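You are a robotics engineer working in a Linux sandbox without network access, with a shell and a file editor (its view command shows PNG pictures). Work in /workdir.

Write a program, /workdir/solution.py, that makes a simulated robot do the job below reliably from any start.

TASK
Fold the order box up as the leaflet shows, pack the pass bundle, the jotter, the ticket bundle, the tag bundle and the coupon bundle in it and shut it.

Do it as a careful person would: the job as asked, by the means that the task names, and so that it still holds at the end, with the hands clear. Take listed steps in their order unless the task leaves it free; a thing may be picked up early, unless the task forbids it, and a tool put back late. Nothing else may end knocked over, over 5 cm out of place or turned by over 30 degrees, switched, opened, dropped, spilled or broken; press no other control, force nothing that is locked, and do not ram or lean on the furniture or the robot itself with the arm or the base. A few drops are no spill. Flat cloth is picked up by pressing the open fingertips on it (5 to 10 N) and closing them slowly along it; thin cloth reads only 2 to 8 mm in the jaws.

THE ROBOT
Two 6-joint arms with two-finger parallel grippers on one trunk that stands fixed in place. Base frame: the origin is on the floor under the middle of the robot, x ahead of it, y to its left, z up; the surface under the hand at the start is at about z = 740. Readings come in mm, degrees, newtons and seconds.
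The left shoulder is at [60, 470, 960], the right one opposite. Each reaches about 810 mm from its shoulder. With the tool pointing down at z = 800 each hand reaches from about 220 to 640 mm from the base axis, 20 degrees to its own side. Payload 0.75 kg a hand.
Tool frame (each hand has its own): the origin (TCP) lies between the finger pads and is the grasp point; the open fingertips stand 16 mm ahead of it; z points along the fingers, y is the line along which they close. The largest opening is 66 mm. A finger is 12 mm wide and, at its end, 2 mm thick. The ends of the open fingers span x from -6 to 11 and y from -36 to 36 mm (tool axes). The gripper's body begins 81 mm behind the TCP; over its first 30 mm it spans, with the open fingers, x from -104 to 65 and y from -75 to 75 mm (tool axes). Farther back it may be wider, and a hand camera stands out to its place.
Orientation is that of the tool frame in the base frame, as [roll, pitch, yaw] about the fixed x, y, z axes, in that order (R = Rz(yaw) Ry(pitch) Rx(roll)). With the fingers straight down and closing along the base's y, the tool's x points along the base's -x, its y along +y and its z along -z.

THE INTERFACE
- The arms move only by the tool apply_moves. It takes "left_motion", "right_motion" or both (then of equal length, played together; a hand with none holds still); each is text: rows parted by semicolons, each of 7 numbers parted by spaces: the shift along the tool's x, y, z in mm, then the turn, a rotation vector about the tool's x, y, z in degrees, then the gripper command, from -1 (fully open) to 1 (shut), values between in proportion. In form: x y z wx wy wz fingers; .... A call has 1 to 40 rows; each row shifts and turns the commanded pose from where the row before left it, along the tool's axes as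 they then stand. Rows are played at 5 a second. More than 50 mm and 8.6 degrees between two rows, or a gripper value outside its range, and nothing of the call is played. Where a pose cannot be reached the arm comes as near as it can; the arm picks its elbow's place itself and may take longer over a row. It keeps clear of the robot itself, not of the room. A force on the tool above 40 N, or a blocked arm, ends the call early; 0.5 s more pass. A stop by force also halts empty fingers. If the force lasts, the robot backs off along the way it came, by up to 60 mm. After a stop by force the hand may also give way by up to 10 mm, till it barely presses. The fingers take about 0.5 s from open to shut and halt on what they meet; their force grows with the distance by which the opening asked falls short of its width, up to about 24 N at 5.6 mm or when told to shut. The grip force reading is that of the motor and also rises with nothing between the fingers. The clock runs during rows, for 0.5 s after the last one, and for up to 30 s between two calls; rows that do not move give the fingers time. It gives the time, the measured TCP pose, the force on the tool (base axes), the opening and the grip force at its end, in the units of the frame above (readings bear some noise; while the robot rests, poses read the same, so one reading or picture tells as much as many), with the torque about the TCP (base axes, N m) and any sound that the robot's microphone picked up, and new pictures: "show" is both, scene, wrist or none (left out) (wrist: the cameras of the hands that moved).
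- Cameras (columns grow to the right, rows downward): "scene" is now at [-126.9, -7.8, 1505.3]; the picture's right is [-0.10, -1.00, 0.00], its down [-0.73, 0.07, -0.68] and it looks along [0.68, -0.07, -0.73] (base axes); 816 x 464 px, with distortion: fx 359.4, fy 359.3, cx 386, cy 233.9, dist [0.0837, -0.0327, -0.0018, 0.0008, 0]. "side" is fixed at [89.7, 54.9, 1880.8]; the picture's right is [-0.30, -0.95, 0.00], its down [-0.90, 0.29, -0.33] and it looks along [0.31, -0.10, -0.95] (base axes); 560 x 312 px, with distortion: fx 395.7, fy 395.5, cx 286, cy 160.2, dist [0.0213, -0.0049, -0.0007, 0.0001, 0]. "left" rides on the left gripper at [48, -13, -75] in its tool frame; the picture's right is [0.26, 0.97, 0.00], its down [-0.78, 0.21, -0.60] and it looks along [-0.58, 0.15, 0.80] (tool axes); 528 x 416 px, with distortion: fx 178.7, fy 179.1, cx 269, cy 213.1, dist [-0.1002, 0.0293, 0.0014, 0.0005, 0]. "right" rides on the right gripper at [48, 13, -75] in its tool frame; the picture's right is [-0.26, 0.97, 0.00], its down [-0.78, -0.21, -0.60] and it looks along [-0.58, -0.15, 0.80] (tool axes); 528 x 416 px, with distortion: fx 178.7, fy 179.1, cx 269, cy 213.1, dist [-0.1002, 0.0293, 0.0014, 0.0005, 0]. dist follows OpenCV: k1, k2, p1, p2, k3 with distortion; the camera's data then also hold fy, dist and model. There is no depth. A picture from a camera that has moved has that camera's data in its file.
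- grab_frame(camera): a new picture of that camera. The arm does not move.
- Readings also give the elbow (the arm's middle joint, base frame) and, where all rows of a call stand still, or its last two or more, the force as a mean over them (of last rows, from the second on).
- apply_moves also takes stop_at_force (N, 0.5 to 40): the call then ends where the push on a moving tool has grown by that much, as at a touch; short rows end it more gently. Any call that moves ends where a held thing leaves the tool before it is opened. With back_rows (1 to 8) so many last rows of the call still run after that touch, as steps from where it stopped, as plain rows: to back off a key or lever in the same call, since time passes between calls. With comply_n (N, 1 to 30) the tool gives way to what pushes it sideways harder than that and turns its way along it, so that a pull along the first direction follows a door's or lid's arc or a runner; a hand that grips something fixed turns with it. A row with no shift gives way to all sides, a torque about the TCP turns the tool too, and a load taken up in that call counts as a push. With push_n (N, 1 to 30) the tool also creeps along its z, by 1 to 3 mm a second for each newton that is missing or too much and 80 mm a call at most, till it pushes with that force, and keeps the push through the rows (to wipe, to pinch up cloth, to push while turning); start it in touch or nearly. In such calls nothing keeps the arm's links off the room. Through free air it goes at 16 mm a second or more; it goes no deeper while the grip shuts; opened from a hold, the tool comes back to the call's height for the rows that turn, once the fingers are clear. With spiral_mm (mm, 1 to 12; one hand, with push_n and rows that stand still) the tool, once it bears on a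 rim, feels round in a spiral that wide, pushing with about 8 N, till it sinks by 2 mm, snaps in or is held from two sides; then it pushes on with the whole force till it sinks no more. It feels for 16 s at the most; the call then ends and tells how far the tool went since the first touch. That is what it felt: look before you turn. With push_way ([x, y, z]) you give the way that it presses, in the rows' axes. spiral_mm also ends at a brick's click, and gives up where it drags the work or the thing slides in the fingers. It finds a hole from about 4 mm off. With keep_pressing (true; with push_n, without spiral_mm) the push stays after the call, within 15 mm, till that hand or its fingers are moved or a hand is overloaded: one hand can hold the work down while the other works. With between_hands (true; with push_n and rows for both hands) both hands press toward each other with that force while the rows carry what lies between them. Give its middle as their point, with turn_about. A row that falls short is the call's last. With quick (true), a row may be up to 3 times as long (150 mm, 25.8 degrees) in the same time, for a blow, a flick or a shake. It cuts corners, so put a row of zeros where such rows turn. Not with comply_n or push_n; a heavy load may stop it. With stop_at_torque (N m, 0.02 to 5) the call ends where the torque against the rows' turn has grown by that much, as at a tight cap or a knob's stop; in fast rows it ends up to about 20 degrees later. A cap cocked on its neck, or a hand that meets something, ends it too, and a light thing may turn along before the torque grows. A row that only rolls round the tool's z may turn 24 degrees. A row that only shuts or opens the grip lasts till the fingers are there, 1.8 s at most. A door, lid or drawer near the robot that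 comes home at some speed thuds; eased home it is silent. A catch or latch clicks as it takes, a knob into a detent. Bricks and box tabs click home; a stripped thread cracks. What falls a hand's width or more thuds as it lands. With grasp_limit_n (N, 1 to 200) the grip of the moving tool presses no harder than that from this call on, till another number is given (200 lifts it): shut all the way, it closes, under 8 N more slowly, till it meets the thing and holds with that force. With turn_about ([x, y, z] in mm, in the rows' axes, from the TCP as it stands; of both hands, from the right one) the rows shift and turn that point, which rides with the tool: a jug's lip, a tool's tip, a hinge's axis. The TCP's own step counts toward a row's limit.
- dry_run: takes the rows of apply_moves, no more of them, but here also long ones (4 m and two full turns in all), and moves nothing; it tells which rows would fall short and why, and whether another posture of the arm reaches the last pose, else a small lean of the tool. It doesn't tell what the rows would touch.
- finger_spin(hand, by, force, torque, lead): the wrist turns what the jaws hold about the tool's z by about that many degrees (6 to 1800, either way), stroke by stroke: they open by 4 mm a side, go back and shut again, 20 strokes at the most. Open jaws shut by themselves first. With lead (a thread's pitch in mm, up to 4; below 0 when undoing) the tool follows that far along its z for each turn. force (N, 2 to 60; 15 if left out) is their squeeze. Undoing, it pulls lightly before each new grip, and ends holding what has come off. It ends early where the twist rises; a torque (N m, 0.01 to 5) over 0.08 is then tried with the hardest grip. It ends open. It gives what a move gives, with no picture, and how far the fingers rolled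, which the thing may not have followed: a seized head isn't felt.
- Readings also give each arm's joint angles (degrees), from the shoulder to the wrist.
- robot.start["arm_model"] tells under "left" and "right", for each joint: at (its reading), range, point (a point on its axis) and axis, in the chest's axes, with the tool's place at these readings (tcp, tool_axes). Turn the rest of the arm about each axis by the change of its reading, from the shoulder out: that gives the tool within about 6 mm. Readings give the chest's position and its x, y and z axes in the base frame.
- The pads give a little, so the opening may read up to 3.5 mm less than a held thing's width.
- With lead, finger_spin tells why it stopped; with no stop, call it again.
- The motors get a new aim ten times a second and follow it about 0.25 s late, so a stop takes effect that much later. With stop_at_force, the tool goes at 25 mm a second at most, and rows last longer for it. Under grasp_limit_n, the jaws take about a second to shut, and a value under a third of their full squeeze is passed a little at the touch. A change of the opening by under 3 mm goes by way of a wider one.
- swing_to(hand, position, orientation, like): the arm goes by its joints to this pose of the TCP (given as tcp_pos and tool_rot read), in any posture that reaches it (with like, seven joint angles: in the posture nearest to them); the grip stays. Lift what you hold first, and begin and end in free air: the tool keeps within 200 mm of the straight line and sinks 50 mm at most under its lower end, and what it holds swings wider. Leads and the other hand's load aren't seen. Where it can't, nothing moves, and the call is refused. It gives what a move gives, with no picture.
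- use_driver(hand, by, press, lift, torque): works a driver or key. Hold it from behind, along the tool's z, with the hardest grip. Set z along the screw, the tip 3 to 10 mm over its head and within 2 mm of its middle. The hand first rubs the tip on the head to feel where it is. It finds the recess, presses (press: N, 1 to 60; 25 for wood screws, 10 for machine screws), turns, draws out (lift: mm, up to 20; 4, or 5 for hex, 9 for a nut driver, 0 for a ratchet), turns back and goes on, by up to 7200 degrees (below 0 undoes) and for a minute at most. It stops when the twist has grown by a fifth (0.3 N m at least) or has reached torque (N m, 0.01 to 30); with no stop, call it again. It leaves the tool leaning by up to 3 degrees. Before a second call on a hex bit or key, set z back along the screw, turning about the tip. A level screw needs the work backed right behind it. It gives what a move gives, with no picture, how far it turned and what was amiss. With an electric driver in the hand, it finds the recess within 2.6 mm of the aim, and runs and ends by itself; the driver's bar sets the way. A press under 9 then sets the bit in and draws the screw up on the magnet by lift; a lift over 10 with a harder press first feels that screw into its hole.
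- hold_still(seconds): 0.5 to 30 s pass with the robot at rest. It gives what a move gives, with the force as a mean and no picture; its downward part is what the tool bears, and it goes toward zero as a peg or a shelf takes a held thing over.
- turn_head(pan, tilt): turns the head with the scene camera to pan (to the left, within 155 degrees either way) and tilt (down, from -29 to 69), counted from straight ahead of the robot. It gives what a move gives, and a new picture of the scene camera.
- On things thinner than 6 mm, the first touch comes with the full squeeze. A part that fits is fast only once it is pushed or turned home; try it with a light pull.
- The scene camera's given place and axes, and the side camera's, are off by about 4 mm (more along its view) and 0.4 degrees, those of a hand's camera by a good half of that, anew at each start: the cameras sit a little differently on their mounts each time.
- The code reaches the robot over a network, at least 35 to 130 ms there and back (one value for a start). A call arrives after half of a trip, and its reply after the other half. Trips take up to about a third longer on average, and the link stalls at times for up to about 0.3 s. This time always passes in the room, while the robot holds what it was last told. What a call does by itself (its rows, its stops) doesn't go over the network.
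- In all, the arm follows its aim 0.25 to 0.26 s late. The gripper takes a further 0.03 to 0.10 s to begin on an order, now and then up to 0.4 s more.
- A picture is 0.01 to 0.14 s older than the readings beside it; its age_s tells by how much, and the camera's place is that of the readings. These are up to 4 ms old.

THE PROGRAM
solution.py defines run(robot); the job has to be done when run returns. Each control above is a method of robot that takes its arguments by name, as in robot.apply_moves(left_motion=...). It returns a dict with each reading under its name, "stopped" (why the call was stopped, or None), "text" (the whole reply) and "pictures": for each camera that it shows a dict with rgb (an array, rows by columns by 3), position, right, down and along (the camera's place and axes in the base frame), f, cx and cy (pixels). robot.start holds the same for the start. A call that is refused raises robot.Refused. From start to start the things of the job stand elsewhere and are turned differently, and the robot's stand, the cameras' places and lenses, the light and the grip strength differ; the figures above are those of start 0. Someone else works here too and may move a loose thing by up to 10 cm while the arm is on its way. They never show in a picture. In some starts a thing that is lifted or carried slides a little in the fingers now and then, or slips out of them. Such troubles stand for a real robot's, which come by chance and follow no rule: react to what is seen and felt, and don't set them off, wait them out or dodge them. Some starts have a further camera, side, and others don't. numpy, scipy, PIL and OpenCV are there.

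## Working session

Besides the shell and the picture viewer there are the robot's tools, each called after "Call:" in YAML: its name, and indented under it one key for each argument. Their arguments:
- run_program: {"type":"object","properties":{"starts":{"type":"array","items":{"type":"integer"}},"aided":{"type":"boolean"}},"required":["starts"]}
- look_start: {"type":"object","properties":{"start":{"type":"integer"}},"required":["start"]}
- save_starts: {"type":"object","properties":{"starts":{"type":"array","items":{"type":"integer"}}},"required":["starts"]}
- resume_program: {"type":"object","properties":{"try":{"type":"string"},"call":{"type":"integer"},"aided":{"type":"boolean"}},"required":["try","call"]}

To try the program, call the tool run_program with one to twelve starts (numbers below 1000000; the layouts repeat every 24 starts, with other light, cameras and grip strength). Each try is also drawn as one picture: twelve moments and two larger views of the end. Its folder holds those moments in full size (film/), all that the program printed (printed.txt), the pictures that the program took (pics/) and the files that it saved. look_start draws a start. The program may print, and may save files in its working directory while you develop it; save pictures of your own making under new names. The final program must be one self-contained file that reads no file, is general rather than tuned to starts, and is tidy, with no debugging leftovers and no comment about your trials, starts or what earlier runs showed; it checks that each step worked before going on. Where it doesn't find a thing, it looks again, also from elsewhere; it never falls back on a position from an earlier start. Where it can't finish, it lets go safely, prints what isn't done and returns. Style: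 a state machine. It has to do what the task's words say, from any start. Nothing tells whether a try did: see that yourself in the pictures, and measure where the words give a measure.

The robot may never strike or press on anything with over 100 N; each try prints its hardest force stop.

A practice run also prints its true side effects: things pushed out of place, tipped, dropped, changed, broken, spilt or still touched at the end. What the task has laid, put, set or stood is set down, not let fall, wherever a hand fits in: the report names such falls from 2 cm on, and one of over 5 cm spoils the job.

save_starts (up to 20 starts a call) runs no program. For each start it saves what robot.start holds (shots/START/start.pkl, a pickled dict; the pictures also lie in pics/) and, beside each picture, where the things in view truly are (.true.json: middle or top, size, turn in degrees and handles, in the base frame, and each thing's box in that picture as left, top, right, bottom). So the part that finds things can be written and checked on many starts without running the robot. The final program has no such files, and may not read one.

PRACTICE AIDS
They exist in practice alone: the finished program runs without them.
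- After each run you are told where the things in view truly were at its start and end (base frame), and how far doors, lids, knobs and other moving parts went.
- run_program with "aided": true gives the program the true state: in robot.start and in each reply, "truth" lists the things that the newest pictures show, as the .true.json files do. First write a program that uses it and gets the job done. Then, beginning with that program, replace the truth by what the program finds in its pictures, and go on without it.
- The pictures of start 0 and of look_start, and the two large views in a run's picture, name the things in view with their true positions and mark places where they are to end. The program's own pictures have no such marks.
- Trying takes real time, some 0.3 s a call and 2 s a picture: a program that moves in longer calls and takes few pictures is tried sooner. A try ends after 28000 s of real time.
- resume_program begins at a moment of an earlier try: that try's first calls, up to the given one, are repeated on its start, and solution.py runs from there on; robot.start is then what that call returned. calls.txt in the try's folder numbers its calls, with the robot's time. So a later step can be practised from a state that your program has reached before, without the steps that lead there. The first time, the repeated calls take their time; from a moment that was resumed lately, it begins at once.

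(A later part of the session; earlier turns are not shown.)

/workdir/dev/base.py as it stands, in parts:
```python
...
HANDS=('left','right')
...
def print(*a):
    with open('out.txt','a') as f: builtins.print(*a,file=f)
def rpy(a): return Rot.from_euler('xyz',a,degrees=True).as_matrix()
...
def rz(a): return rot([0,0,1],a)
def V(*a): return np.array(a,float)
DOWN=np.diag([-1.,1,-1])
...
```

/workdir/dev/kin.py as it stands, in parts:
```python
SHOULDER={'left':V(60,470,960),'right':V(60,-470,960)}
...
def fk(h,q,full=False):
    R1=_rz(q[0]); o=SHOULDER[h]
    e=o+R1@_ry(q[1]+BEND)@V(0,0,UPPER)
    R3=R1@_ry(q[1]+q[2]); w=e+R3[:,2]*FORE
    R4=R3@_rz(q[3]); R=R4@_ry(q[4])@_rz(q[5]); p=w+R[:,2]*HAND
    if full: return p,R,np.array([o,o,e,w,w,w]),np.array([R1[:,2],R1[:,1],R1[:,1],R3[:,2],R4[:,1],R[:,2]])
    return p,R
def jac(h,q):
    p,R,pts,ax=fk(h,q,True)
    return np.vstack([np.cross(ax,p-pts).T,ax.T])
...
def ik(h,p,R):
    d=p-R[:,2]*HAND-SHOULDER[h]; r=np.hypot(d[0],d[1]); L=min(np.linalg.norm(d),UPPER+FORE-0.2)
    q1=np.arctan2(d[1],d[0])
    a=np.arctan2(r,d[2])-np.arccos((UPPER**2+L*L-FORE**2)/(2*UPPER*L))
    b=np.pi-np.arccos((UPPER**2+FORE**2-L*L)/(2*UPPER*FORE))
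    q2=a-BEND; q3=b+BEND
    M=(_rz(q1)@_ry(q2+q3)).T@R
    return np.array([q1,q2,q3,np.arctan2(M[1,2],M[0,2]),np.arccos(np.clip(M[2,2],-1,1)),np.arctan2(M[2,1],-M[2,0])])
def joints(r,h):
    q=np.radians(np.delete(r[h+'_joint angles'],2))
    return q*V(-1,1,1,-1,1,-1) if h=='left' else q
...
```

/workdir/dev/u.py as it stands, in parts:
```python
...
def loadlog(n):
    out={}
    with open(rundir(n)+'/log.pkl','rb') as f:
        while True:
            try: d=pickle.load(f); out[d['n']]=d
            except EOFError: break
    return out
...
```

View /workdir/start0/pics/000_scene.png

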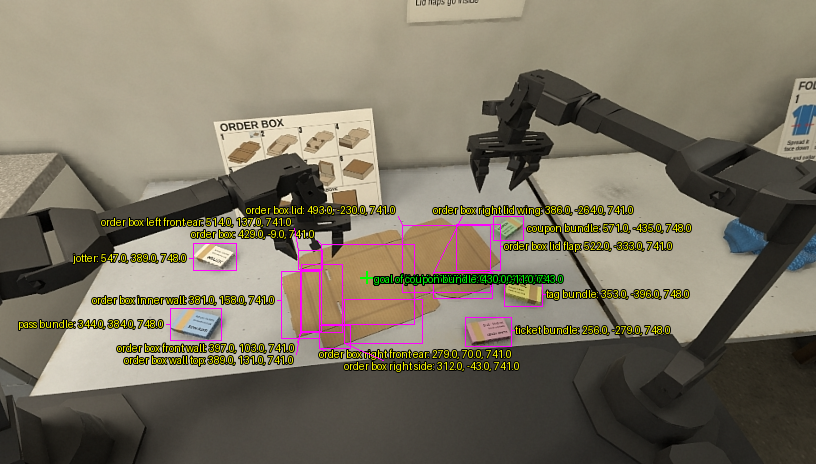

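```bash
cd /workdir; ls -lt pics | head -40; cat dev/e1.py; cat dev/e2.py; cat dev/fit2.py; cat shots/0/pics/000_scene.true.json | head -c 6000
```

```text
total 13188
-rw-r--r-- 1 agent agent 2365640 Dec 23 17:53 a.png
-rw-r--r-- 1 agent agent 1650590 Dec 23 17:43 m.png
-rw-r--r-- 1 agent agent 1469873 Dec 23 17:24 b.png
-rw-r--r-- 1 agent agent 3957306 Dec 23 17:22 all1.png
-rw-r--r-- 1 agent agent 4051678 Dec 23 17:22 all0.png
def run(robot):
    g=Rig(robot)
    c,B=boxframe(things(robot.start))
    W=lambda *p:c+B@V(*p)
    Rr=B@rx(38)@DOWN@rz(-90)
    g.go(right=[(tip(W(20,-10,120),Rr),Rr,1),(tip(W(20,-10,20),Rr),Rr,1)],left=[(V(330,300,950),DOWN,-1)])
    g.go(right=[(tip(W(17,-18,-20),Rr),Rr,1)]*2,v=8)
    c,B=boxframe(g.truth())
    Rl=B@rz(-12)@ry(-15)@rx(-20)@DOWN@rz(90)
    T=lambda *p:(tip(W(*p),Rl,66,-1,8),Rl,-1)
    g.go(left=[T(-160,35,120),T(-160,35,20)])
    g.go(left=[T(-160,35,-1)]*2,v=5)
    g.go(left=[T(-124,43,1)]*2,v=3,show='both')
    for x,z in ((-124,12),(-122,18),(-120,24),(-117,30),(-112,35),(-106,38),(-100,40)):
        g.go(left=[T(x,43,z)]*2,v=3,show='both')
    g.go(left=[T(-170,35,32)]*2,v=10,show='both')
def run(robot):
    g=Rig(robot); rng=np.random.default_rng(int(abs(robot.start['left_tcp_pos'][0])*10))
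    c,B=boxframe(things(robot.start))
    pts=np.vstack(grip_parts(66))
    def ok(h,p,R):
        P=p+pts@R.T
        return margin(h,p,R)>4 and P[:,2].min()>775 and not np.any((P[:,0]<200)&(P[:,2]<870)) and P[:,0].max()<600 and np.degrees(ik(h,p,R)[4])>15
    park={'left':V(330,450,1000),'right':V(330,-450,1000)}
    g.go(**{h:[(park[h],DOWN,-1)] for h in HANDS})
    for h in HANDS:
        k=0
        while k<30:
            p=c+B@V(rng.uniform(-150,150),rng.uniform(-30,250) if h=='left' else rng.uniform(-330,0),rng.uniform(50,140))
            d=p-SHOULDER[h]; az=np.degrees(np.arctan2(d[1],d[0]))
            R=rz(az+rng.uniform(-70,70))@ry(-rng.uniform(-10,40))@DOWN@rz(rng.uniform(-120,120))
            path=g.path(h,[(p,R)],v=20,w=6)
            if not ok(h,p,R) or not all(ok(h,a,b) for a,b,_ in path[2:]): continue
            k+=1
            g.play({h:path+path[-1:]*2},show='wrist')
            for j in range(3):
                s=rng.choice([2,5,12]); p2=p+rng.normal(size=3)*s; R2=Rot.from_rotvec(rng.normal(size=3)*s/400).as_matrix()@R
                if ok(h,p2,R2): g.go(**{h:[(p2,R2)]*2},v=4,**({'show':'wrist'} if j==2 and k%3==0 else {}))
        p=g.cmd[h][0]; g.go(**{h:[(p+V(0,0,80),g.cmd[h][1]),(park[h],DOWN)]})
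    g.truth()
from u import *
from scipy.optimize import least_squares
from scipy.ndimage import map_coordinates
import sys
np.set_printoptions(precision=2)
HALF=[(0,199.5),(36,199.5),(38,202.5),(70,202.5),(72,199.5),(90,199.5),(92.5,149.2),None,(99,147),(138,147),(146,130),(146,89),None,(147.5,88),(147.5,-88),None,(146,-89),(146,-124),(135,-146),(99,-146),None,(121,-172),(133,-196),(133,-290),(93,-308),None,(89,-316),(75,-357),(0,-357)]
SLOT=[(35,82.5),(35,88),(72,88),(72,82.5),(35,82.5)]
def segs():
    out=[]
    for L in (HALF,SLOT[::-1]):
        for a,b in zip(L,L[1:]):
            if a and b: out.append((V(*a),V(*b)))
    return out
SEG=segs()
def samples(off=None):
    P=[];N=[];I=[];Tt=[]
    for i,(a,b) in enumerate(SEG):
        l=np.linalg.norm(b-a)
        if l<7: continue
        t=(b-a)/l; n=V(-t[1],t[0])
        for s in np.linspace(2.5,l-2.5,int(l/4)):
            for m in (1,-1):
                p=a+t*s
                P.append(V(p[0]*m,p[1],0)); N.append(V(n[0]*m,n[1],0)); I.append(i); Tt.append(s/l)
    return np.array(P),np.array(N),np.array(I),np.array(Tt)
P0,N0,I0,T0=samples()
def card(rgb):
    f=cv2.GaussianBlur(rgb.astype(np.float32),(0,0),0.7); s=f.sum(2)
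    return (f[...,0]-f[...,2])/(s+30),s/3
def moved(c,x):
    R=Rot.from_rotvec(np.radians(x[3:6])).as_matrix(); d=dict(c)
    d['position']=c['position']+x[:3]
    for k in('right','down','along'): d[k]=R@c[k]
    return d
def fit(c,o,B,x=None,viz=None):
    k,lum=card(c['rgb']); H,Wd=k.shape
    dark=cv2.dilate((lum<np.percentile(lum,90)*0.38).astype(np.uint8),np.ones((1,1),np.uint8))
    dark=cv2.dilate(cv2.morphologyEx(dark,cv2.MORPH_OPEN,np.ones((7,7),np.uint8)),np.ones((7,7),np.uint8))
    P=o+P0@B.T; N=N0@B.T
    P[:,2]=743
    x=np.zeros(6) if x is None else x
    for rng in (28,20,12,7,4,3,3):
        d=moved(c,x); uv=project(d,P); un=project(d,P+N)-uv
        tg=project(d,P+np.cross(N,[0,0,1]))-uv; n=np.c_[-tg[:,1],tg[:,0]]; n/=np.linalg.norm(n,axis=1)[:,None]+1e-9; n*=np.sign((n*un).sum(1))[:,None]
        sc=(n*un).sum(1)
        vis=(uv[:,0]>5)&(uv[:,0]<Wd-5)&(uv[:,1]>5)&(uv[:,1]<H-5)&((P-d['position'])@d['along']>0.45*np.linalg.norm(P-d['position'],axis=1))&(sc>0.12)
        if rng>7: vis&=I0<len(SEG)-4
        ts=np.arange(-rng,rng+.01,0.5); Q=uv[:,None]+ts[None,:,None]*n[:,None]
        f=lambda im,dt:map_coordinates(im,[Q[...,1]+dt*n[:,None,1],Q[...,0]+dt*n[:,None,0]],order=1,mode='nearest')
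        gr=(f(k,-1)-f(k,1))*(1-f(dark.astype(np.float32),0))
        j=gr.argmax(1); ar=np.arange(len(j)); gm=gr[ar,j]
        w=np.clip(gr-gm[:,None]*0.6,0,None)*(np.abs(ts[None]-ts[j][:,None])<=2); t=(w*ts).sum(1)/(w.sum(1)+1e-9)
        m=vis&(gm>0.025)&(j>0)&(j<len(ts)-1)
        if m.sum()<25: return None
        tgt=uv+t[:,None]*n
        def res(x):
            return np.r_[((project(moved(c,x),P[m])-tgt[m])*n[m]).sum(1),x[:3]/12,x[3:]/4]
        r=least_squares(res,x,loss='cauchy',f_scale=max(rng/6,0.5),max_nfev=15); x=r.x
    e=res(x)[:-6]; inl=np.abs(e)<1
    cov=np.linalg.inv(r.jac.T@r.jac)
    if viz is not None:
        im=c['rgb'].copy()
        for p in project(moved(c,x),P[vis]): cv2.circle(im,tuple(int(v+.5) for v in p),0,(255,0,0))
        for p in project(c,P[vis]): cv2.circle(im,tuple(int(v+.5) for v in p),0,(0,0,255))
        viz.append(im)
    return dict(x=x,n=inl.sum(),frac=inl.mean(),rms=np.sqrt(np.mean(e[inl]**2)),cov=cov,idx=np.where(m)[0],e=-e/sc[m],sc=sc[m],ne=(N[m]*(d['position']-P[m])).sum(1)/(d['position'][2]-743))
if __name__=='__main__':
    out={};viz=[]
    for s in (2,23,7):
        run='/workdir/runs/013_start%d'%s; L=loadlog(run); th=truth(s); o,B=boxframe(th)
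        # sharper yaw from the parts' places
        if 'order box lid' in th:
            v=np.array(th['order box front wall']['centre'])-th['order box lid']['centre']; B=rz(np.degrees(np.arctan2(-v[0],v[1])))
        for k,d in L.items():
            for h in HANDS:
                if h in d['cams']:
                    c=logpic(run,d,h); f=fit(c,o,B,viz=viz)
                    if f: f['d']=d; out[s,h,k]=f
    pickle.dump(out,open('fit2.pkl','wb'))
    Image.fromarray(np.vstack([np.hstack(viz[i*54:i*54+45:15]) for i in range(3)])).save('../pics/a.png')
    for (s,h,k),f in out.items():
        if s!=2: continue
        d=f['d']; p=np.array(d[h+'_tcp_pos']);R=rpy(d[h+'_tool_rot']); x=f['x']; c=d['cams'][h]
        dR=Rot.from_rotvec(np.radians(x[3:6])).as_matrix(); dp=c['position']+x[:3]+dR@(p-c['position'])-p
        if k%2==0: print(s,h[0],k,f['n'],'%.2f %.2f'%(f['frac'],f['rms']),'dp',dp.round(1),'drot tool',(R.T@x[3:]).round(1),'sd',np.sqrt(np.diag(f['cov'])).round(1)[[0,2,4]])
{"time_s": 0.0, "things": [{"name": "order box", "centre": [429.0, -9.0, 741.0], "size": [193.0, 183.0, 3.0], "yaw": -164.0, "tilt": 0, "foot_top_z": [740.0, 743.0], "box": [321, 244, 414, 324]}, {"name": "pass bundle", "centre": [344.0, 384.0, 748.0], "size": [89.0, 51.0, 16.0], "yaw": 69.0, "tilt": 0, "foot_top_z": [740.0, 756.0], "box": [170, 308, 221, 340]}, {"name": "order box inside", "top": [430.0, -11.0, 743.0], "size": [166.0, 146.0], "yaw": -164.0}, {"name": "jotter", "centre": [547.0, 389.0, 748.0], "size": [89.0, 51.0, 16.0], "yaw": 61.0, "tilt": 0, "foot_top_z": [740.0, 756.0], "box": [193, 243, 236, 270]}, {"name": "ticket bundle", "centre": [256.0, -279.0, 748.0], "size": [90.0, 45.0, 16.0], "yaw": 95.0, "tilt": 0, "foot_top_z": [740.0, 756.0], "box": [465, 317, 511, 346]}, {"name":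 "tag bundle", "centre": [353.0, -396.0, 748.0], "size": [80.0, 45.0, 16.0], "yaw": -115.0, "tilt": 0, "foot_top_z": [740.0, 756.0], "box": [504, 279, 542, 306]}, {"name": "coupon bundle", "centre": [571.0, -435.0, 748.0], "size": [80.0, 40.0, 16.0], "yaw": -55.0, "tilt": 0, "foot_top_z": [740.0, 756.0], "box": [493, 216, 523, 240]}, {"name": "order box front wall", "centre": [397.0, 103.0, 741.0], "moves": "turns", "axis": [0.96, 0.28, 0.0], "pivot": [404.0, 79.0, 741.0], "now": -0.0, "shut_open": [90.0, 0.0], "box": [301, 264, 342, 332]}, {"name": "order box right front ear", "centre": [279.0, 70.0, 741.0], "handles": [[277.0, 93.0, 741.0]], "moves": "turns", "axis": [0.96, 0.28, 0.0], "pivot": [287.0, 41.0, 741.0], "now": -0.0, "shut_open": [90.0, 0.0], "box": [319, 325, 350, 348]}, {"name": "order box wall top", "centre": [389.0, 131.0, 741.0], "moves": "turns", "axis": [0.96, 0.28, 0.0], "pivot": [390.0, 128.0, 741.0], "now": -0.0, "shut_open": [90.0, 0.0], "box": [300, 270, 321, 331]}, {"name": "order box inner wall", "centre": [381.0, 158.0, 741.0], "handles": [[376.0, 175.0, 741.0]], "moves": "turns", "axis": [0.96, 0.28, 0.0], "pivot": [388.0, 134.0, 741.0], "now": -0.0, "shut_open": [90.0, 0.0], "box": [281, 271, 319, 338]}, {"name": "order box right side", "centre": [312.0, -43.0, 741.0], "moves": "turns", "axis": [-0.28, 0.96, 0.0], "pivot": [336.0, -36.0, 741.0], "now": 0.0, "shut_open": [90.0, 0.0], "box": [344, 299, 422, 343]}, {"name": "order box left front ear", "centre": [514.0, 137.0, 741.0], "handles": [[498.0, 156.0, 741.0]], "moves": "turns", "axis": [0.96, 0.28, 0.0], "pivot": [523.0, 109.0, 741.0], "now": -0.0, "shut_open": [90.0, 0.0], "box": [298, 250, 322, 269]}, {"name": "order box right lid wing", "centre": [386.0, -264.0, 741.0], "handles":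 [[375.0, -279.0, 741.0]], "moves": "turns", "axis": [-0.28, 0.96, 0.0], "pivot": [404.0, -255.0, 741.0], "now": 0.0, "shut_open": [90.0, 0.0], "box": [433, 272, 492, 298]}, {"name": "order box lid", "centre": [493.0, -230.0, 741.0], "moves": "turns", "axis": [-0.96, -0.28, 0.0], "pivot": [469.0, -146.0, 741.0], "now": 0.0, "shut_open": [90.0, 0.0], "box": [402, 225, 490, 292]}, {"name": "order box lid flap", "centre": [522.0, -333.0, 741.0], "handles": [[526.0, -346.0, 741.0]], "moves": "turns", "axis": [-0.96, -0.28, 0.0], "pivot": [516.0, -313.0, 741.0], "now": 0.0, "shut_open": [90.0, 0.0], "box": [456, 224, 500, 270]}]}
```

```bash
cd /workdir/dev; cat > fit3.py <<'E'
from u import *
from scipy.optimize import least_squares
np.set_printoptions(precision=2)
F=pickle.load(open('fit2.pkl','rb'))
def plot(panels,name,cols=3,S=(420,260)):
    ims=[]
    for title,series in panels:
        im=np.full((S[1],S[0],3),255,np.uint8)
        X=np.concatenate([np.asarray(s[0]) for s in series]);Y=np.concatenate([np.asarray(s[1]) for s in series])
        x0,x1,y0,y1=X.min(),X.max()+1e-9,np.percentile(Y,1),np.percentile(Y,99)+1e-9
        f=lambda x,y:(int(10+(x-x0)/(x1-x0)*(S[0]-20)),int(S[1]-10-(y-y0)/(y1-y0)*(S[1]-35)))
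        cv2.line(im,f(0,y0),f(0,y1),(200,200,200));cv2.line(im,f(x0,0),f(x1,0),(200,200,200))
        for k,s in enumerate(series):
            for x,y in zip(*s): cv2.circle(im,f(x,y),2,[(255,0,0),(0,150,0),(0,0,255),(200,120,0),(200,0,200),(0,170,170)][k%6],-1)
        cv2.putText(im,'%s x[%.2f %.2f] y[%.2f %.2f]'%(title,x0,x1,y0,y1),(3,13),0,0.42,(0,0,0)); ims.append(im)
    while len(ims)%cols: ims.append(ims[0]*0+255)
    Image.fromarray(np.vstack([np.hstack(ims[i:i+cols]) for i in range(0,len(ims),cols)])).save(name)
def grav(h,q):
    p,R,pts,ax=fk(h,q,True)
    ms=[(0.8,pts[1]+(pts[2]-pts[1])*.65,1),(0.32,pts[2]+(pts[3]-pts[2])*.35,2),(0.41,pts[2]+(pts[3]-pts[2])*.83,3),(0.115,pts[3]+R[:,2]*45,4),(0.6,p+R@V(-8,0,-100),5)]
    return np.array([sum(np.cross(c-pts[j],V(0,0,-9.81*m))@ax[j]/1000 for m,c,l in ms if l>=j) for j in range(6)])
if __name__=='__main__':
  rows={}
  for (s,h,k),f in F.items():
    if f['n']<80 or f['frac']<0.7: continue
    d=f['d']; p=np.array(d[h+'_tcp_pos']);R=rpy(d[h+'_tool_rot']); x=f['x']; c=d['cams'][h]
    dR=Rot.from_rotvec(np.radians(x[3:6])).as_matrix(); dp=c['position']+x[:3]+dR@(p-c['position'])-p
    q=joints(d,h); dq=np.degrees(np.linalg.solve(jac(h,q),np.r_[dp,np.radians(x[3:])]))
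    rows.setdefault((s,h),[]).append(np.r_[grav(h,q),dq,R.T@dp,R.T@x[3:],R[2],np.degrees(q)])
  rows={k:np.array(v) for k,v in rows.items()}
  for k,v in rows.items(): print(k,len(v),v[:,6:24].mean(0)[:12],v[:,6:18].std(0))
  P=[('dq%d vs tau'%(j+1),[(v[:,j] if j else v[:,21],v[:,6+j]-np.median(v[:,6+j])) for v in rows.values()]) for j in range(6)]
  P+=[('rot tool %s vs up.%s'%('xyz'[a],'xyz'[b]),[(v[:,18+b],v[:,15+a]-np.median(v[:,15+a])) for v in rows.values()]) for a,b in((0,1),(1,0),(2,1))]
  plot(P,'../pics/a.png')
E
python3 fit3.py
```

```text
(2, 'left') 39 [ 0.49 -1.51  1.12 -2.   -0.8   0.93  2.87 -0.4  -6.87  0.36  0.06 -0.83] [0.58 0.86 1.45 1.17 1.4  1.27 2.74 2.69 2.13 1.54 1.51 0.45]
(2, 'right') 34 [-1.19  0.28 -1.31  1.81  3.18 -4.47  0.18 -1.81 -2.47  0.32  0.77 -2.05] [0.58 0.7  1.21 1.28 1.07 1.54 6.53 4.3  3.06 1.85 1.68 0.48]
(23, 'left') 36 [ 1.07  0.15 -0.77  0.48  2.99  0.84  2.24  4.96 -1.92 -0.42  1.36  0.28] [0.78 1.01 1.67 1.59 1.8  1.91 6.85 4.05 2.72 1.72 1.6  0.48]
(23, 'right') 36 [ 1.83 -0.79  1.18 -3.13 -2.41  1.81  2.    4.3  -2.24  0.28 -1.17 -1.76] [0.44 0.55 0.95 1.11 0.71 1.3  8.16 6.27 3.   2.04 2.04 0.63]
(7, 'left') 38 [-1.86 -1.34  1.33  3.4  -1.69 -0.48  0.52 -2.9  -3.65 -1.74 -0.78  3.44] [0.79 1.64 3.22 1.33 2.55 1.2  5.   4.92 2.67 1.91 2.02 0.55]
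(7, 'right') 37 [-1.33 -0.43  0.38  3.14  1.11 -5.29  4.2  -0.59 -1.63 -1.26  0.11 -2.37] [0.39 0.96 1.88 1.53 1.51 1.86 4.11 3.24 2.9  1.43 2.03 0.61]
```

View /workdir/pics/a.png

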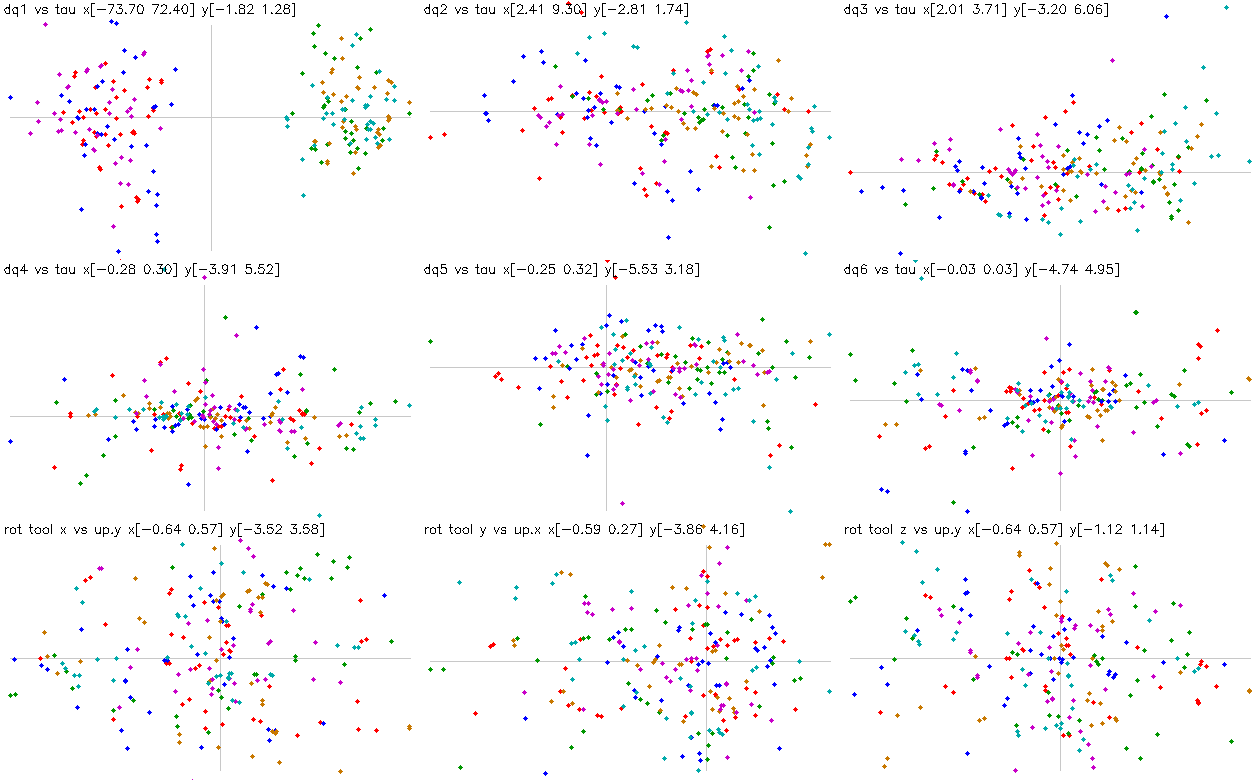

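```bash
cd /workdir/dev; cat > fit4.py <<'E'
from fit3 import *
D={}
for (s,h,k),f in F.items():
    if f['n']<80 or f['frac']<0.7: continue
    d=f['d']; x=f['x']; c=d['cams'][h]; q=joints(d,h)
    p,R,pts,ax=fk(h,q,True); cp=c['position']
    J=np.vstack([np.cross(ax,cp-pts).T*np.pi/180,ax.T])
    M=np.zeros((6,6)); M[:3,:3]=R; M[3:,3:]=R
    Bs=np.eye(6); Bs[:3,3:]=np.cross(np.eye(3),cp-SHOULDER[h]).T*np.pi/180
    qc=ik(h,*d['cmd'][h])
    D.setdefault((s,h),[]).append(dict(x=x,J=J,M=M,B=Bs,cov=f['cov'],tau=grav(h,q),q=q,lag=np.degrees(qc-q),R=R,p=p,cp=cp,k=k))
def run(name,cols,pri):
    print(name)
    for key,L in D.items():
        A=[cols(e) for e in L]; W=[np.linalg.cholesky(np.linalg.inv(e['cov']+np.diag([.5,.5,.5,.04,.04,.04]))).T for e in L]
        w=np.ones(len(L))
        for it in range(6):
            AA=np.vstack([a*wi for a,wi in zip([Wi@a for Wi,a in zip(W,A)],w)]+[np.diag(1/np.array(pri))]); b=np.r_[np.concatenate([Wi@e['x']*wi for Wi,e,wi in zip(W,L,w)]),np.zeros(len(pri))]
            z=np.linalg.lstsq(AA,b,rcond=None)[0]
            r=np.array([e['x']-a@z for e,a in zip(L,A)]); n=np.array([np.linalg.norm(Wi@ri) for Wi,ri in zip(W,r)]); w=1/np.sqrt(1+(n/np.median(n)/1.5)**2)
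        rt=np.array([ri[:3]+np.cross(np.radians(ri[3:]),e['p']-e['cp']) for ri,e in zip(r,L)])
        print(key,'chi %.1f'%np.median(n),'tcp',1.48*np.median(abs(rt),0),'rot',1.48*np.median(abs(r[:,3:]),0),'z',z.round(1))
        for e,ri in zip(L,r): e['r']=ri
np.set_printoptions(precision=1,linewidth=250)
run('off+mount',lambda e:np.c_[e['J'],e['M']],[3]*6+[3]*3+[.4]*3)
run('off+mount+base',lambda e:np.c_[e['J'],e['M'],e['B']],[3]*6+[3]*3+[.4]*3+[3]*3+[1]*3)
run('off+mount+flex',lambda e:np.c_[e['J'],e['M'],(e['J']*e['tau'])[:,1:5],e['B'][:,:2]],[3]*6+[3]*3+[.4]*3+[1,1,5,5]+[1,1])
run('off+mount+lag',lambda e:np.c_[e['J'],e['M'],(e['J']*e['lag']),e['B'][:,:2]],[3]*6+[3]*3+[.4]*3+[2]*6+[1,1])
E
python3 fit4.py
```

```text
off+mount
(2, 'left') chi 2.7 tcp [2.6 1.  2.4] rot [0.3 0.5 0.2] z [ 0.5 -0.5  0.7 -2.  -1.2  0.9  2.3 -0.2 -4.4 -0.1 -0.   0. ]
(2, 'right') chi 3.5 tcp [3.1 1.5 1.1] rot [0.3 0.5 0.3] z [-1.2  0.7 -1.3  1.8  2.6 -4.3  0.4  0.7 -3.   0.1 -0.  -0.1]
(23, 'left') chi 3.9 tcp [3.2 2.4 1.6] rot [0.2 0.7 0.3] z [ 1.   0.7 -1.2 -0.2  3.   1.2  1.3  1.9 -0.9 -0.2  0.2  0. ]
(23, 'right') chi 2.2 tcp [1.9 1.3 1.2] rot [0.2 0.3 0.3] z [ 1.7 -0.6  0.7 -3.  -2.2  1.5  2.9  0.2  0.5 -0.1 -0.1  0. ]
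(7, 'left') chi 2.9 tcp [1.9 1.1 1.8] rot [0.4 0.6 0.2] z [-1.6 -0.2  0.4  2.6 -1.5  0.3  1.9 -0.2 -3.7 -0.2 -0.2  0. ]
(7, 'right') chi 3.4 tcp [2.5 1.3 1.8] rot [0.3 0.6 0.3] z [-1.3 -0.2 -0.5  3.2  1.8 -5.3  2.   0.5  2.2  0.1 -0.2 -0.1]
off+mount+base
(2, 'left') chi 2.1 tcp [2.7 0.9 2.1] rot [0.3 0.5 0.2] z [ 0.6  0.3  0.  -1.7 -1.3  0.9  2.2 -0.2 -3.1 -0.1  0.   0.  -3.7  1.2  3.  -0.3 -0.   0.1]
(2, 'right') chi 2.5 tcp [2.8 0.8 1. ] rot [0.2 0.4 0.3] z [-0.4  0.8 -0.4  1.5  2.4 -3.4  0.7  1.  -3.9  0.2 -0.1 -0.1  9.4 -2.4  0.3  0.6 -0.  -0. ]
(23, 'left') chi 2.4 tcp [2.6 0.8 1.4] rot [0.3 0.8 0.3] z [-0.1  0.8  0.2 -0.5  2.3  0.4  1.5  1.8  0.4 -0.1  0.1 -0.   9.8  2.2  4.8 -0.  -0.6 -0. ]
(23, 'right') chi 1.9 tcp [1.4 0.8 0.9] rot [0.2 0.2 0.2] z [ 1.2  0.1  0.3 -3.3 -2.   1.2  3.3  0.  -1.2 -0.2 -0.1  0.  -4.3  2.  -1.9  0.5  0.   0.1]
(7, 'left') chi 2.1 tcp [2.  0.9 1.3] rot [0.3 0.4 0.2] z [-0.7  0.1 -0.3  2.5 -1.4  1.1  1.8  0.3 -4.5 -0.1 -0.1  0.  -7.1 -2.5  0.2  0.3 -0.  -0.1]
(7, 'right') chi 2.0 tcp [1.5 1.1 0.9] rot [0.2 0.3 0.2] z [-0.4  0.3 -0.7  2.5  1.9 -4.3  1.4  0.9  0.7  0.3 -0.1 -0.1  6.3 -4.9  0.1  0.8  0.5 -0. ]
off+mount+flex
(2, 'left') chi 2.4 tcp [3.  1.1 1.9] rot [0.3 0.5 0.2] z [ 0.6 -0.8  0.7 -1.9 -1.1  1.   2.2 -0.1 -4.  -0.   0.   0.   0.1 -0.1 -0.3  0.  -1.9  0.2]
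(2, 'right') chi 2.9 tcp [2.5 1.  1.3] rot [0.3 0.5 0.3] z [-0.7  1.4 -1.7  1.8  2.4 -3.8  0.6  0.9 -3.8  0.1 -0.1 -0.1 -0.1  0.3 -0.2 -0.2  5.4 -1.5]
(23, 'left') chi 2.9 tcp [2.4 1.6 1.7] rot [0.2 0.8 0.3] z [ 0.4  0.5 -0.2 -0.3  2.7  0.7  1.6  1.5 -2.4 -0.3  0.1 -0.  -0.  -0.1 -1.7 -0.2  6.6  1.3]
(23, 'right') chi 1.9 tcp [1.7 1.  1. ] rot [0.1 0.3 0.2] z [ 1.5 -0.3  0.8 -3.  -2.1  1.3  3.   0.   0.3 -0.1 -0.2  0.  -0.  -0.1  1.  -0.2 -2.1  1. ]
(7, 'left') chi 2.4 tcp [1.8 1.1 1.6] rot [0.3 0.4 0.2] z [-1.1 -0.7  0.6  2.7 -1.4  0.6  1.7  0.2 -3.4 -0.2 -0.1  0.   0.1 -0.2  0.5  0.4 -4.2 -1.5]
(7, 'right') chi 2.7 tcp [1.9 1.2 1.7] rot [0.3 0.4 0.3] z [-0.8  1.1 -1.4  3.3  1.8 -4.8  1.7  0.7  1.5  0.2 -0.2 -0.1 -0.2  0.3  0.3  0.3  3.8 -3.1]
off+mount+lag
(2, 'left') chi 2.2 tcp [3.2 1.  2.1] rot [0.3 0.5 0.2] z [ 0.6 -0.2  0.2 -1.9 -1.1  0.9  2.2 -0.2 -4.4 -0.  -0.   0.   0.2  0.1  0.1  0.1  0.1  0.1 -2.5  0.6]
(2, 'right') chi 3.1 tcp [2.6 0.9 1. ] rot [0.3 0.5 0.3] z [-0.7  0.4 -0.8  1.8  2.5 -3.9  0.5  0.8 -3.3  0.1 -0.1 -0.1 -0.3 -0.  -0.1 -0.2 -0.1  0.1  5.4 -1.5]
(23, 'left') chi 3.0 tcp [2.4 1.5 1.6] rot [0.3 0.8 0.2] z [ 0.4  0.2 -0.2 -0.2  2.7  0.7  1.4  1.5 -1.6 -0.2  0.1 -0.   0.1  0.1  0.1 -0.  -0.   0.1  6.9  0.9]
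(23, 'right') chi 1.9 tcp [1.7 1.1 1.2] rot [0.2 0.3 0.2] z [ 1.5 -0.5  0.6 -3.  -2.2  1.3  3.1 -0.  -0.  -0.2 -0.1  0.  -0.1 -0.  -0.1 -0.1 -0.1 -0.2 -1.9  1.1]
(7, 'left') chi 2.4 tcp [1.8 1.  1.8] rot [0.3 0.5 0.2] z [-1.1  0.2 -0.1  2.6 -1.4  0.7  1.8  0.1 -4.5 -0.2 -0.1  0.  -0.   0.   0.   0.1  0.   0.  -4.7 -1.5]
(7, 'right') chi 2.6 tcp [1.9 1.1 1.8] rot [0.3 0.4 0.2] z [-0.8 -0.3 -0.3  3.3  1.7 -4.9  1.7  0.7  2.2  0.2 -0.2 -0.1  0.1 -0.1 -0.2 -0.1 -0.2  0.1  3.8 -2.8]
```

```bash
cd /workdir/dev; sed -i '/^run(/d' fit4.py; cat > fit5.py <<'E'
from fit4 import *
def T(e):
    B=np.eye(6); B[:3,3:]=np.cross(np.eye(3),e['cp']-e['p']).T*np.pi/180; return B
def Wd(e):
    R=rz(np.degrees(e['q'][0])); M=np.zeros((6,6)); M[:3,:3]=R; M[3:,3:]=R; return T(e)@M
run('world const about tcp',lambda e:np.c_[T(e),e['M']],[5]*3+[3]*3+[3]*3+[.4]*2+[3])
run('waist const about tcp',lambda e:np.c_[Wd(e),e['M']],[5]*3+[3]*3+[3]*3+[.4]*2+[3])
run('both',lambda e:np.c_[T(e),e['J'],e['M']],[8]*3+[3]*3+[3]*6+[3]*3+[.4]*3)
E
python3 fit5.py
```

```text
world const about tcp
(2, 'left') chi 3.9 tcp [3.5 1.7 1.7] rot [0.5 0.6 0.7] z [ 0.3 -1.3 -1.  -1.9  0.3  3.3  3.   1.7 -7.2 -0.1  0.1  2.5]
(2, 'right') chi 4.6 tcp [3.5 1.9 1.9] rot [0.8 0.6 0.7] z [ 3.6 -7.5  4.7 -0.4  2.6 -1.4  1.3 -2.2  3.2  0.3  0.  -3.7]
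(23, 'left') chi 5.7 tcp [4.2 2.9 3.1] rot [1.1 0.9 0.5] z [ 0.6  6.7 11.2  1.4  1.7 -1.1  1.4  2.   9.8  0.2  0.4 -0.8]
(23, 'right') chi 5.0 tcp [3.3 2.6 2.6] rot [0.6 0.5 0.7] z [-3.2  8.7 -1.2 -0.1 -3.4  3.6  3.   0.8 -3.2 -0.5 -0.3  2.1]
(7, 'left') chi 4.3 tcp [1.6 2.4 2.4] rot [1.  0.4 0.4] z [-2.9 -6.1 -4.7  0.8 -2.7 -3.1  2.   1.3 -8.6 -0.  -0.1  0.2]
(7, 'right') chi 4.7 tcp [2.3 3.8 2.4] rot [0.6 0.5 0.5] z [ 1.1 -5.2  5.5  1.4  3.1 -2.5  2.1 -2.5  4.2  0.4  0.3 -5.3]
waist const about tcp
(2, 'left') chi 4.0 tcp [3.4 1.6 1.7] rot [0.5 0.4 0.7] z [ 1.  -0.9 -1.1 -1.6 -1.   2.7  2.9  1.2 -7.4 -0.1  0.2  1.9]
(2, 'right') chi 4.3 tcp [2.7 2.1 1.8] rot [0.3 0.6 0.7] z [-4.  -7.3  5.7  1.6  2.  -1.3  1.1 -2.5  4.2  0.2  0.  -3.6]
(23, 'left') chi 4.5 tcp [3.4 2.7 3.3] rot [0.6 0.8 0.5] z [-4.1  6.1 11.5 -0.   2.5 -0.3  1.   2.3 10.5  0.1  0.3 -0. ]
(23, 'right') chi 4.7 tcp [3.1 3.1 2.2] rot [0.2 0.5 0.7] z [ 5.2  7.3 -1.  -2.7 -2.   3.5  2.8  1.7 -2.6 -0.2 -0.3  2.1]
(7, 'left') chi 4.1 tcp [2.1 2.1 2.5] rot [0.3 0.5 0.4] z [ 2.4 -5.5 -3.6  2.3 -1.3 -2.6  2.7  0.8 -7.2 -0.1 -0.2  0.6]
(7, 'right') chi 4.7 tcp [2.4 3.7 2.4] rot [0.3 0.4 0.5] z [-3.8 -3.5  5.4  3.1  1.  -1.6  2.  -2.5  4.2  0.3  0.1 -4.4]
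both
(2, 'left') chi 2.3 tcp [2.9 0.9 2.1] rot [0.3 0.5 0.2] z [-3.6  0.1  3.9 -0.3  0.1  0.1  0.7  0.2  0.1 -1.7 -1.3  1.   2.1 -0.2 -3.1 -0.1  0.   0. ]
(2, 'right') chi 2.5 tcp [2.7 1.  0.8] rot [0.3 0.4 0.3] z [11.  -2.8 -2.2  0.4  0.7 -1.1 -0.1 -0.1 -0.2  1.2  2.4 -3.9  0.7  1.1 -4.3  0.2 -0.1 -0.1]
(23, 'left') chi 2.1 tcp [2.  0.8 1.2] rot [0.3 0.7 0.3] z [11.3  2.3  6.2 -0.1 -0.2  0.4 -0.1  0.5  0.3 -0.2  2.3  0.5  1.4  1.4  0.4 -0.2  0.1 -0. ]
(23, 'right') chi 1.7 tcp [1.6 0.8 1.1] rot [0.2 0.3 0.2] z [-5.   2.8 -4.2  0.2  0.4 -0.2  1.3 -0.7  0.4 -3.4 -1.9  1.1  3.2  0.1 -1.4 -0.1 -0.1  0. ]
(7, 'left') chi 2.0 tcp [1.9 1.1 1.6] rot [0.2 0.4 0.2] z [-7.4 -2.3  0.6  0.1 -0.3 -0.3 -0.7  0.6 -0.5  2.5 -1.3  0.9  1.7  0.4 -5.1 -0.1 -0.1  0. ]
(7, 'right') chi 2.3 tcp [1.5 1.4 1.8] rot [0.2 0.3 0.2] z [ 7.  -4.5 -4.7  0.4  0.8 -0.3 -0.3 -0.7 -0.3  2.5  2.1 -4.4  1.3  1.2  0.8  0.3 -0.  -0.1]
```

```bash
cd /workdir/dev; cat > fit6.py <<'E'
from fit3 import *
np.set_printoptions(precision=2,linewidth=220)
P=[[] for j in range(6)];P2=[[] for j in range(6)]
for s in (2,23,7):
    L=loadlog('/workdir/runs/013_start%d'%s)
    for h in HANDS:
        rows=[];prev=None;fe=[]
        for k,d in L.items():
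            if h+'_tcp_pos' not in d: continue
            p=np.array(d[h+'_tcp_pos']);R=rpy(d[h+'_tool_rot']); q=ik(h,p,R); qc=ik(h,*d['cmd'][h])
            fe.append(np.degrees(q-joints(d,h)))
            if prev is not None and np.abs(qc-prev[1]).max()>1e-4:
                rows.append(np.r_[np.degrees(qc-q),np.degrees(q-prev[0]),grav(h,q),np.degrees(qc-prev[1]),k])
            prev=q,qc
        a=np.array(rows); a=a[np.abs(a[:,:6]).max(1)<3]; print(s,h,len(a),np.mean(fe,0),np.std(fe,0))
        for j in range(6):
            m=(np.abs(a[:,6+j])>0.15)&(np.abs(a[:,18:24]).max(1)<8); sg=np.sign(a[m,6+j]); t=a[m,12+j]; y=a[m,j]
            A=np.c_[np.ones(m.sum()),t-t.mean(),sg,sg*(t-t.mean())] if j in(1,2) else np.c_[np.ones(m.sum()),sg]
            z=np.linalg.lstsq(A,y,rcond=None)[0]; print('   j',j+1,m.sum(),'tau %.1f'%t.mean(),z,'rms %.2f'%np.std(y-A@z))
            mm=np.abs(a[:,18:24]).max(1)<8
            P[j].append((np.clip(a[mm,6+j],-2,2),a[mm,j]))
plot([('lag%d vs move'%(j+1),P[j]) for j in range(6)],'../pics/a.png')
E
python3 fit6.py
```

```text
2 left 117 [ 0.   -0.07  0.13 -0.02 -0.06 -0.05] [0.03 0.05 0.06 0.08 0.06 0.1 ]
   j 1 62 tau 0.0 [0.06 0.19] rms 0.14
   j 2 45 tau 5.5 [-0.09 -0.15  0.62  0.04] rms 0.18
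   j 3 58 tau 2.8 [0.04 0.36 0.47 0.05] rms 0.33
   j 4 67 tau 0.0 [0.25 0.13] rms 0.39
   j 5 68 tau 0.0 [-0.16  0.15] rms 0.28
   j 6 72 tau 0.0 [-0.07  0.1 ] rms 0.42
2 right 118 [-0.01 -0.08  0.13  0.   -0.06  0.04] [0.03 0.04 0.05 0.06 0.07 0.07]
   j 1 48 tau 0.0 [0.08 0.16] rms 0.09
   j 2 40 tau 7.0 [-0.14 -0.12  0.78  0.09] rms 0.18
   j 3 56 tau 3.1 [-0.28 -0.16  0.36  0.1 ] rms 0.29
   j 4 64 tau 0.0 [-0.21  0.1 ] rms 0.41
   j 5 67 tau 0.1 [-0.01  0.14] rms 0.31
   j 6 71 tau 0.0 [0.29 0.05] rms 0.40
23 left 118 [ 0.01 -0.09  0.1  -0.02 -0.08 -0.03] [0.04 0.04 0.04 0.07 0.07 0.09]
   j 1 62 tau 0.0 [0.02 0.13] rms 0.14
   j 2 43 tau 5.4 [-0.22 -0.18  0.7   0.08] rms 0.12
   j 3 66 tau 2.7 [-0.01  0.13  0.35  0.02] rms 0.23
   j 4 65 tau 0.0 [0.65 0.04] rms 0.51
   j 5 71 tau 0.0 [-0.09  0.13] rms 0.21
   j 6 66 tau -0.0 [-0.18  0.1 ] rms 0.54
23 right 116 [-0.02 -0.1   0.11  0.   -0.03  0.05] [0.04 0.05 0.06 0.07 0.06 0.08]
   j 1 48 tau 0.0 [-0.01  0.14] rms 0.11
   j 2 33 tau 7.1 [-0.27 -0.14  0.82  0.09] rms 0.20
   j 3 60 tau 3.1 [-0.14  0.29  0.37 -0.01] rms 0.38
   j 4 60 tau 0.0 [0.14 0.12] rms 0.60
   j 5 63 tau 0.1 [0.34 0.18] rms 0.34
   j 6 62 tau 0.0 [-0.31  0.09] rms 0.63
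7 left 118 [ 0.   -0.1   0.12 -0.01 -0.09 -0.02] [0.03 0.05 0.05 0.05 0.06 0.07]
   j 1 61 tau 0.0 [-0.04  0.12] rms 0.13
   j 2 48 tau 6.4 [-0.24 -0.11  0.77  0.08] rms 0.20
   j 3 65 tau 2.9 [-0.07  0.15  0.36 -0.09] rms 0.31
   j 4 70 tau 0.0 [0.47 0.14] rms 0.38
   j 5 70 tau 0.1 [-0.08  0.24] rms 0.30
   j 6 72 tau 0.0 [-0.36  0.14] rms 0.35
7 right 117 [-0.03 -0.08  0.14  0.01 -0.07  0.02] [0.05 0.04 0.06 0.07 0.06 0.08]
   j 1 47 tau 0.0 [0.04 0.18] rms 0.11
   j 2 42 tau 7.5 [-0.72 -0.38  0.81  0.03] rms 0.25
   j 3 60 tau 3.1 [ 0.65  1.37  0.32 -0.41] rms 0.35
   j 4 57 tau 0.0 [0.18 0.2 ] rms 0.37
   j 5 64 tau 0.1 [-0.63  0.12] rms 0.35
   j 6 60 tau -0.0 [0.   0.18] rms 0.45
```

View /workdir/pics/a.png

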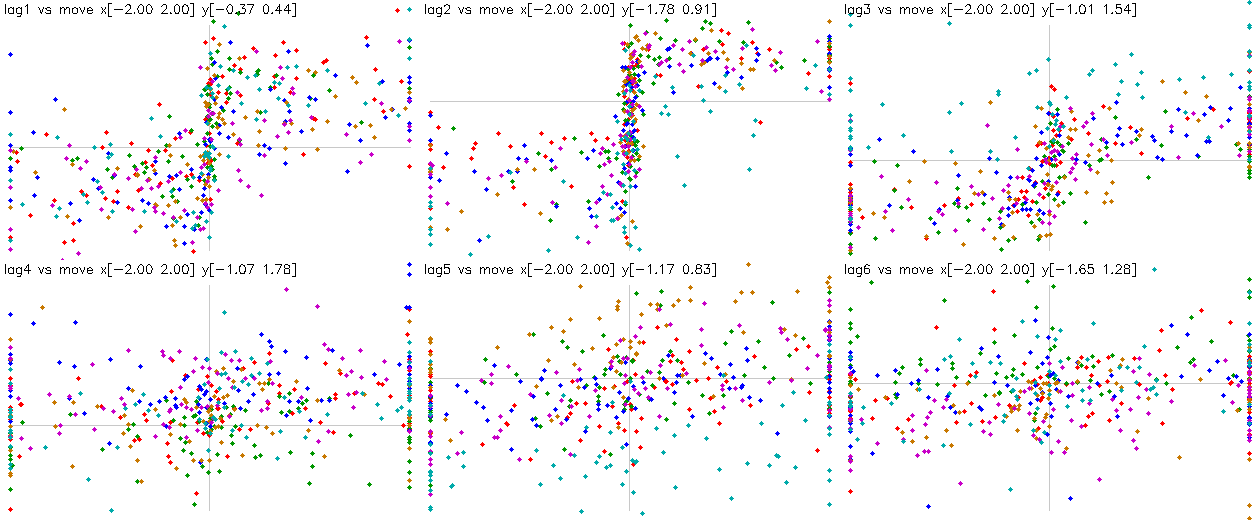

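```bash
cd /workdir/dev; cat > fit6.py <<'E'
from fit3 import *
np.set_printoptions(precision=2,linewidth=220)
P=[[] for j in range(6)]
for s in (2,23,7):
    L=loadlog('/workdir/runs/013_start%d'%s); st=pickle.load(open('/workdir/shots/%d/start.pkl'%s,'rb'))
    for h in HANDS:
        p0=np.array(st[h+'_tcp_pos']);R0=rpy(st[h+'_tool_rot'])
        ds=[d for d in L.values() if h+'_tcp_pos' in d]
        Q=np.array([ik(h,np.array(d[h+'_tcp_pos']),rpy(d[h+'_tool_rot'])) for d in ds]); G=np.array([grav(h,q) for q in Q])
        def lag(x):
            dR=Rot.from_rotvec(np.radians(x[3:6])).as_matrix()@DOWN@R0.T
            return np.degrees(np.array([ik(h,p0+x[:3]+dR@(d['cmd'][h][0]-p0),dR@d['cmd'][h][1]) for d in ds])-Q)
        dq=np.degrees(np.diff(Q,axis=0,prepend=Q[:1])); l0=lag(np.zeros(6))
        M=(np.abs(dq)>0.12)&(np.abs(dq).max(1)<8)[:,None]&(np.abs(l0).max(1)<2.5)[:,None]
        def res(x):
            l=lag(x); sg=np.sign(dq)
            return ((l-sg*(x[6:12]+0.08*np.abs(G)*V(0,1,1,0,0,0))+G*V(0,*x[12:16],0))[M])
        r=least_squares(res,np.zeros(16),loss='soft_l1',f_scale=.1); x=r.x
        l=lag(x)+G*V(0,*x[12:16],0); e=l-np.sign(dq)*(x[6:12]+0.08*np.abs(G)*V(0,1,1,0,0,0))
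        print(s,h,x[:6],'f',x[6:12],'sag',x[12:],'rms',np.array([1.48*np.median(abs(e[M[:,j],j])) for j in range(6)]))
        for j in range(6): m=np.abs(l0).max(1)<2.5; P[j].append((np.clip(dq[m,j],-3,3),l[m,j]))
plot([('lag%d vs move'%(j+1),P[j]) for j in range(6)],'../pics/a.png')
E
python3 fit6.py
```

```text
2 left [ 0.74 -1.23  6.42  0.13 -0.06 -0.22] f [0.19 0.19 0.21 0.18 0.12 0.16] sag [0.11 0.18 0.41 0.59] rms [0.11 0.16 0.17 0.23 0.22 0.27]
2 right [ 0.35 -0.48  6.51  0.09 -0.09  0.2 ] f [0.15 0.21 0.1  0.13 0.14 0.06] sag [0.13 0.14 0.52 0.42] rms [0.08 0.18 0.22 0.22 0.32 0.28]
23 left [ 0.44 -0.13  8.39 -0.27 -0.12 -0.05] f [0.12 0.26 0.13 0.09 0.13 0.06] sag [0.19 0.11 0.31 0.44] rms [0.1  0.13 0.25 0.2  0.25 0.28]
23 right [ 0.25  0.68  6.26  0.31 -0.32 -0.03] f [0.14 0.23 0.14 0.15 0.17 0.13] sag [0.13 0.13 0.49 0.56] rms [0.09 0.19 0.36 0.18 0.27 0.26]
7 left [ 0.11  0.62  6.81 -0.25 -0.14 -0.29] f [0.13 0.27 0.14 0.15 0.23 0.17] sag [0.13 0.19 0.48 0.37] rms [0.11 0.18 0.27 0.21 0.33 0.37]
7 right [ 0.81  0.68  8.5   0.13 -0.33 -0.37] f [0.19 0.23 0.03 0.16 0.13 0.08] sag [0.18 0.13 0.57 0.2 ] rms [0.11 0.2  0.39 0.25 0.28 0.22]
```

View /workdir/pics/a.png

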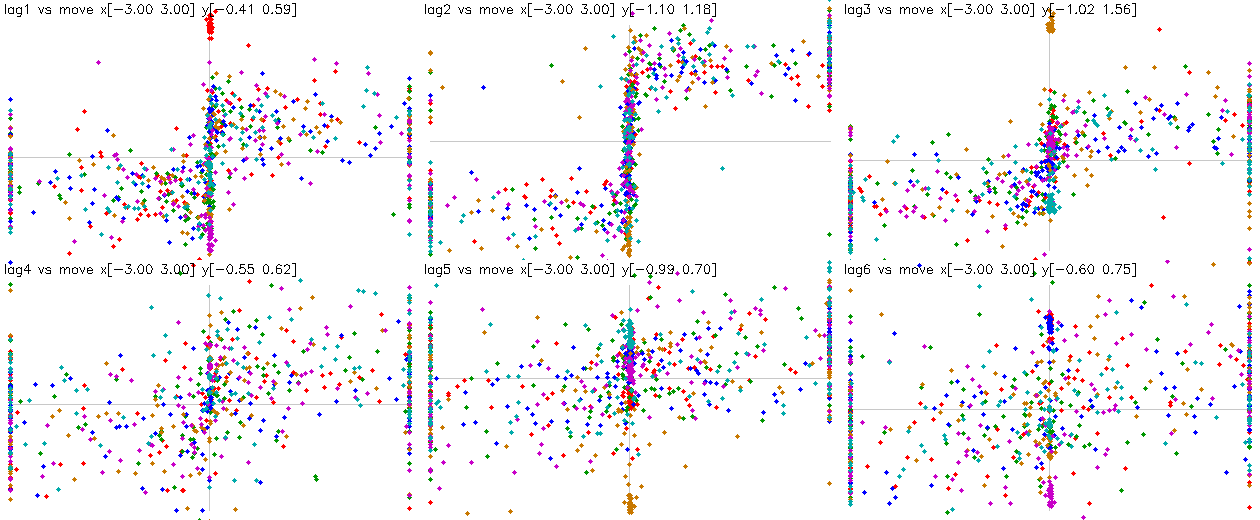

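```bash
cd /workdir/dev; cat > fit7.py <<'E'
from fit3 import *
np.set_printoptions(precision=2,linewidth=220)
P=[[] for j in range(6)]
for run in sorted(glob.glob('/workdir/runs/01[023]*'))+sorted(glob.glob('/workdir/runs/00[5-9]*')):
    s=int(run.split('start')[1])
    try: L=loadlog(run)
    except: continue
    st=pickle.load(open('/workdir/shots/%d/start.pkl'%s,'rb'))
    for h in HANDS:
        p0=np.array(st[h+'_tcp_pos']);R0=rpy(st[h+'_tool_rot']); dR=DOWN@R0.T
        ds=[d for d in L.values() if h+'_tcp_pos' in d and 'cmd' in d]
        if not ds: continue
        Q=np.array([ik(h,np.array(d[h+'_tcp_pos']),rpy(d[h+'_tool_rot'])) for d in ds]); G=np.array([grav(h,q) for q in Q])
        l=np.degrees(np.array([ik(h,p0+V(0,0,6)+dR@(d['cmd'][h][0]-p0),dR@d['cmd'][h][1]) for d in ds])-Q)+G*V(0,.14,.14,.45,.45,0)
        T=np.array([-jac(h,q).T@np.r_[np.array(d[h+'_wrist_force'])/1000,d[h+'_torque']] for q,d in zip(Q,ds)])
        m=np.abs(l).max(1)<8
        for j in range(6): P[j].append((l[m,j],T[m,j]))
plot([('tau%d vs lag'%(j+1),P[j]) for j in range(6)],'../pics/a.png')
E
python3 fit7.py
```

```text
(no output)
```

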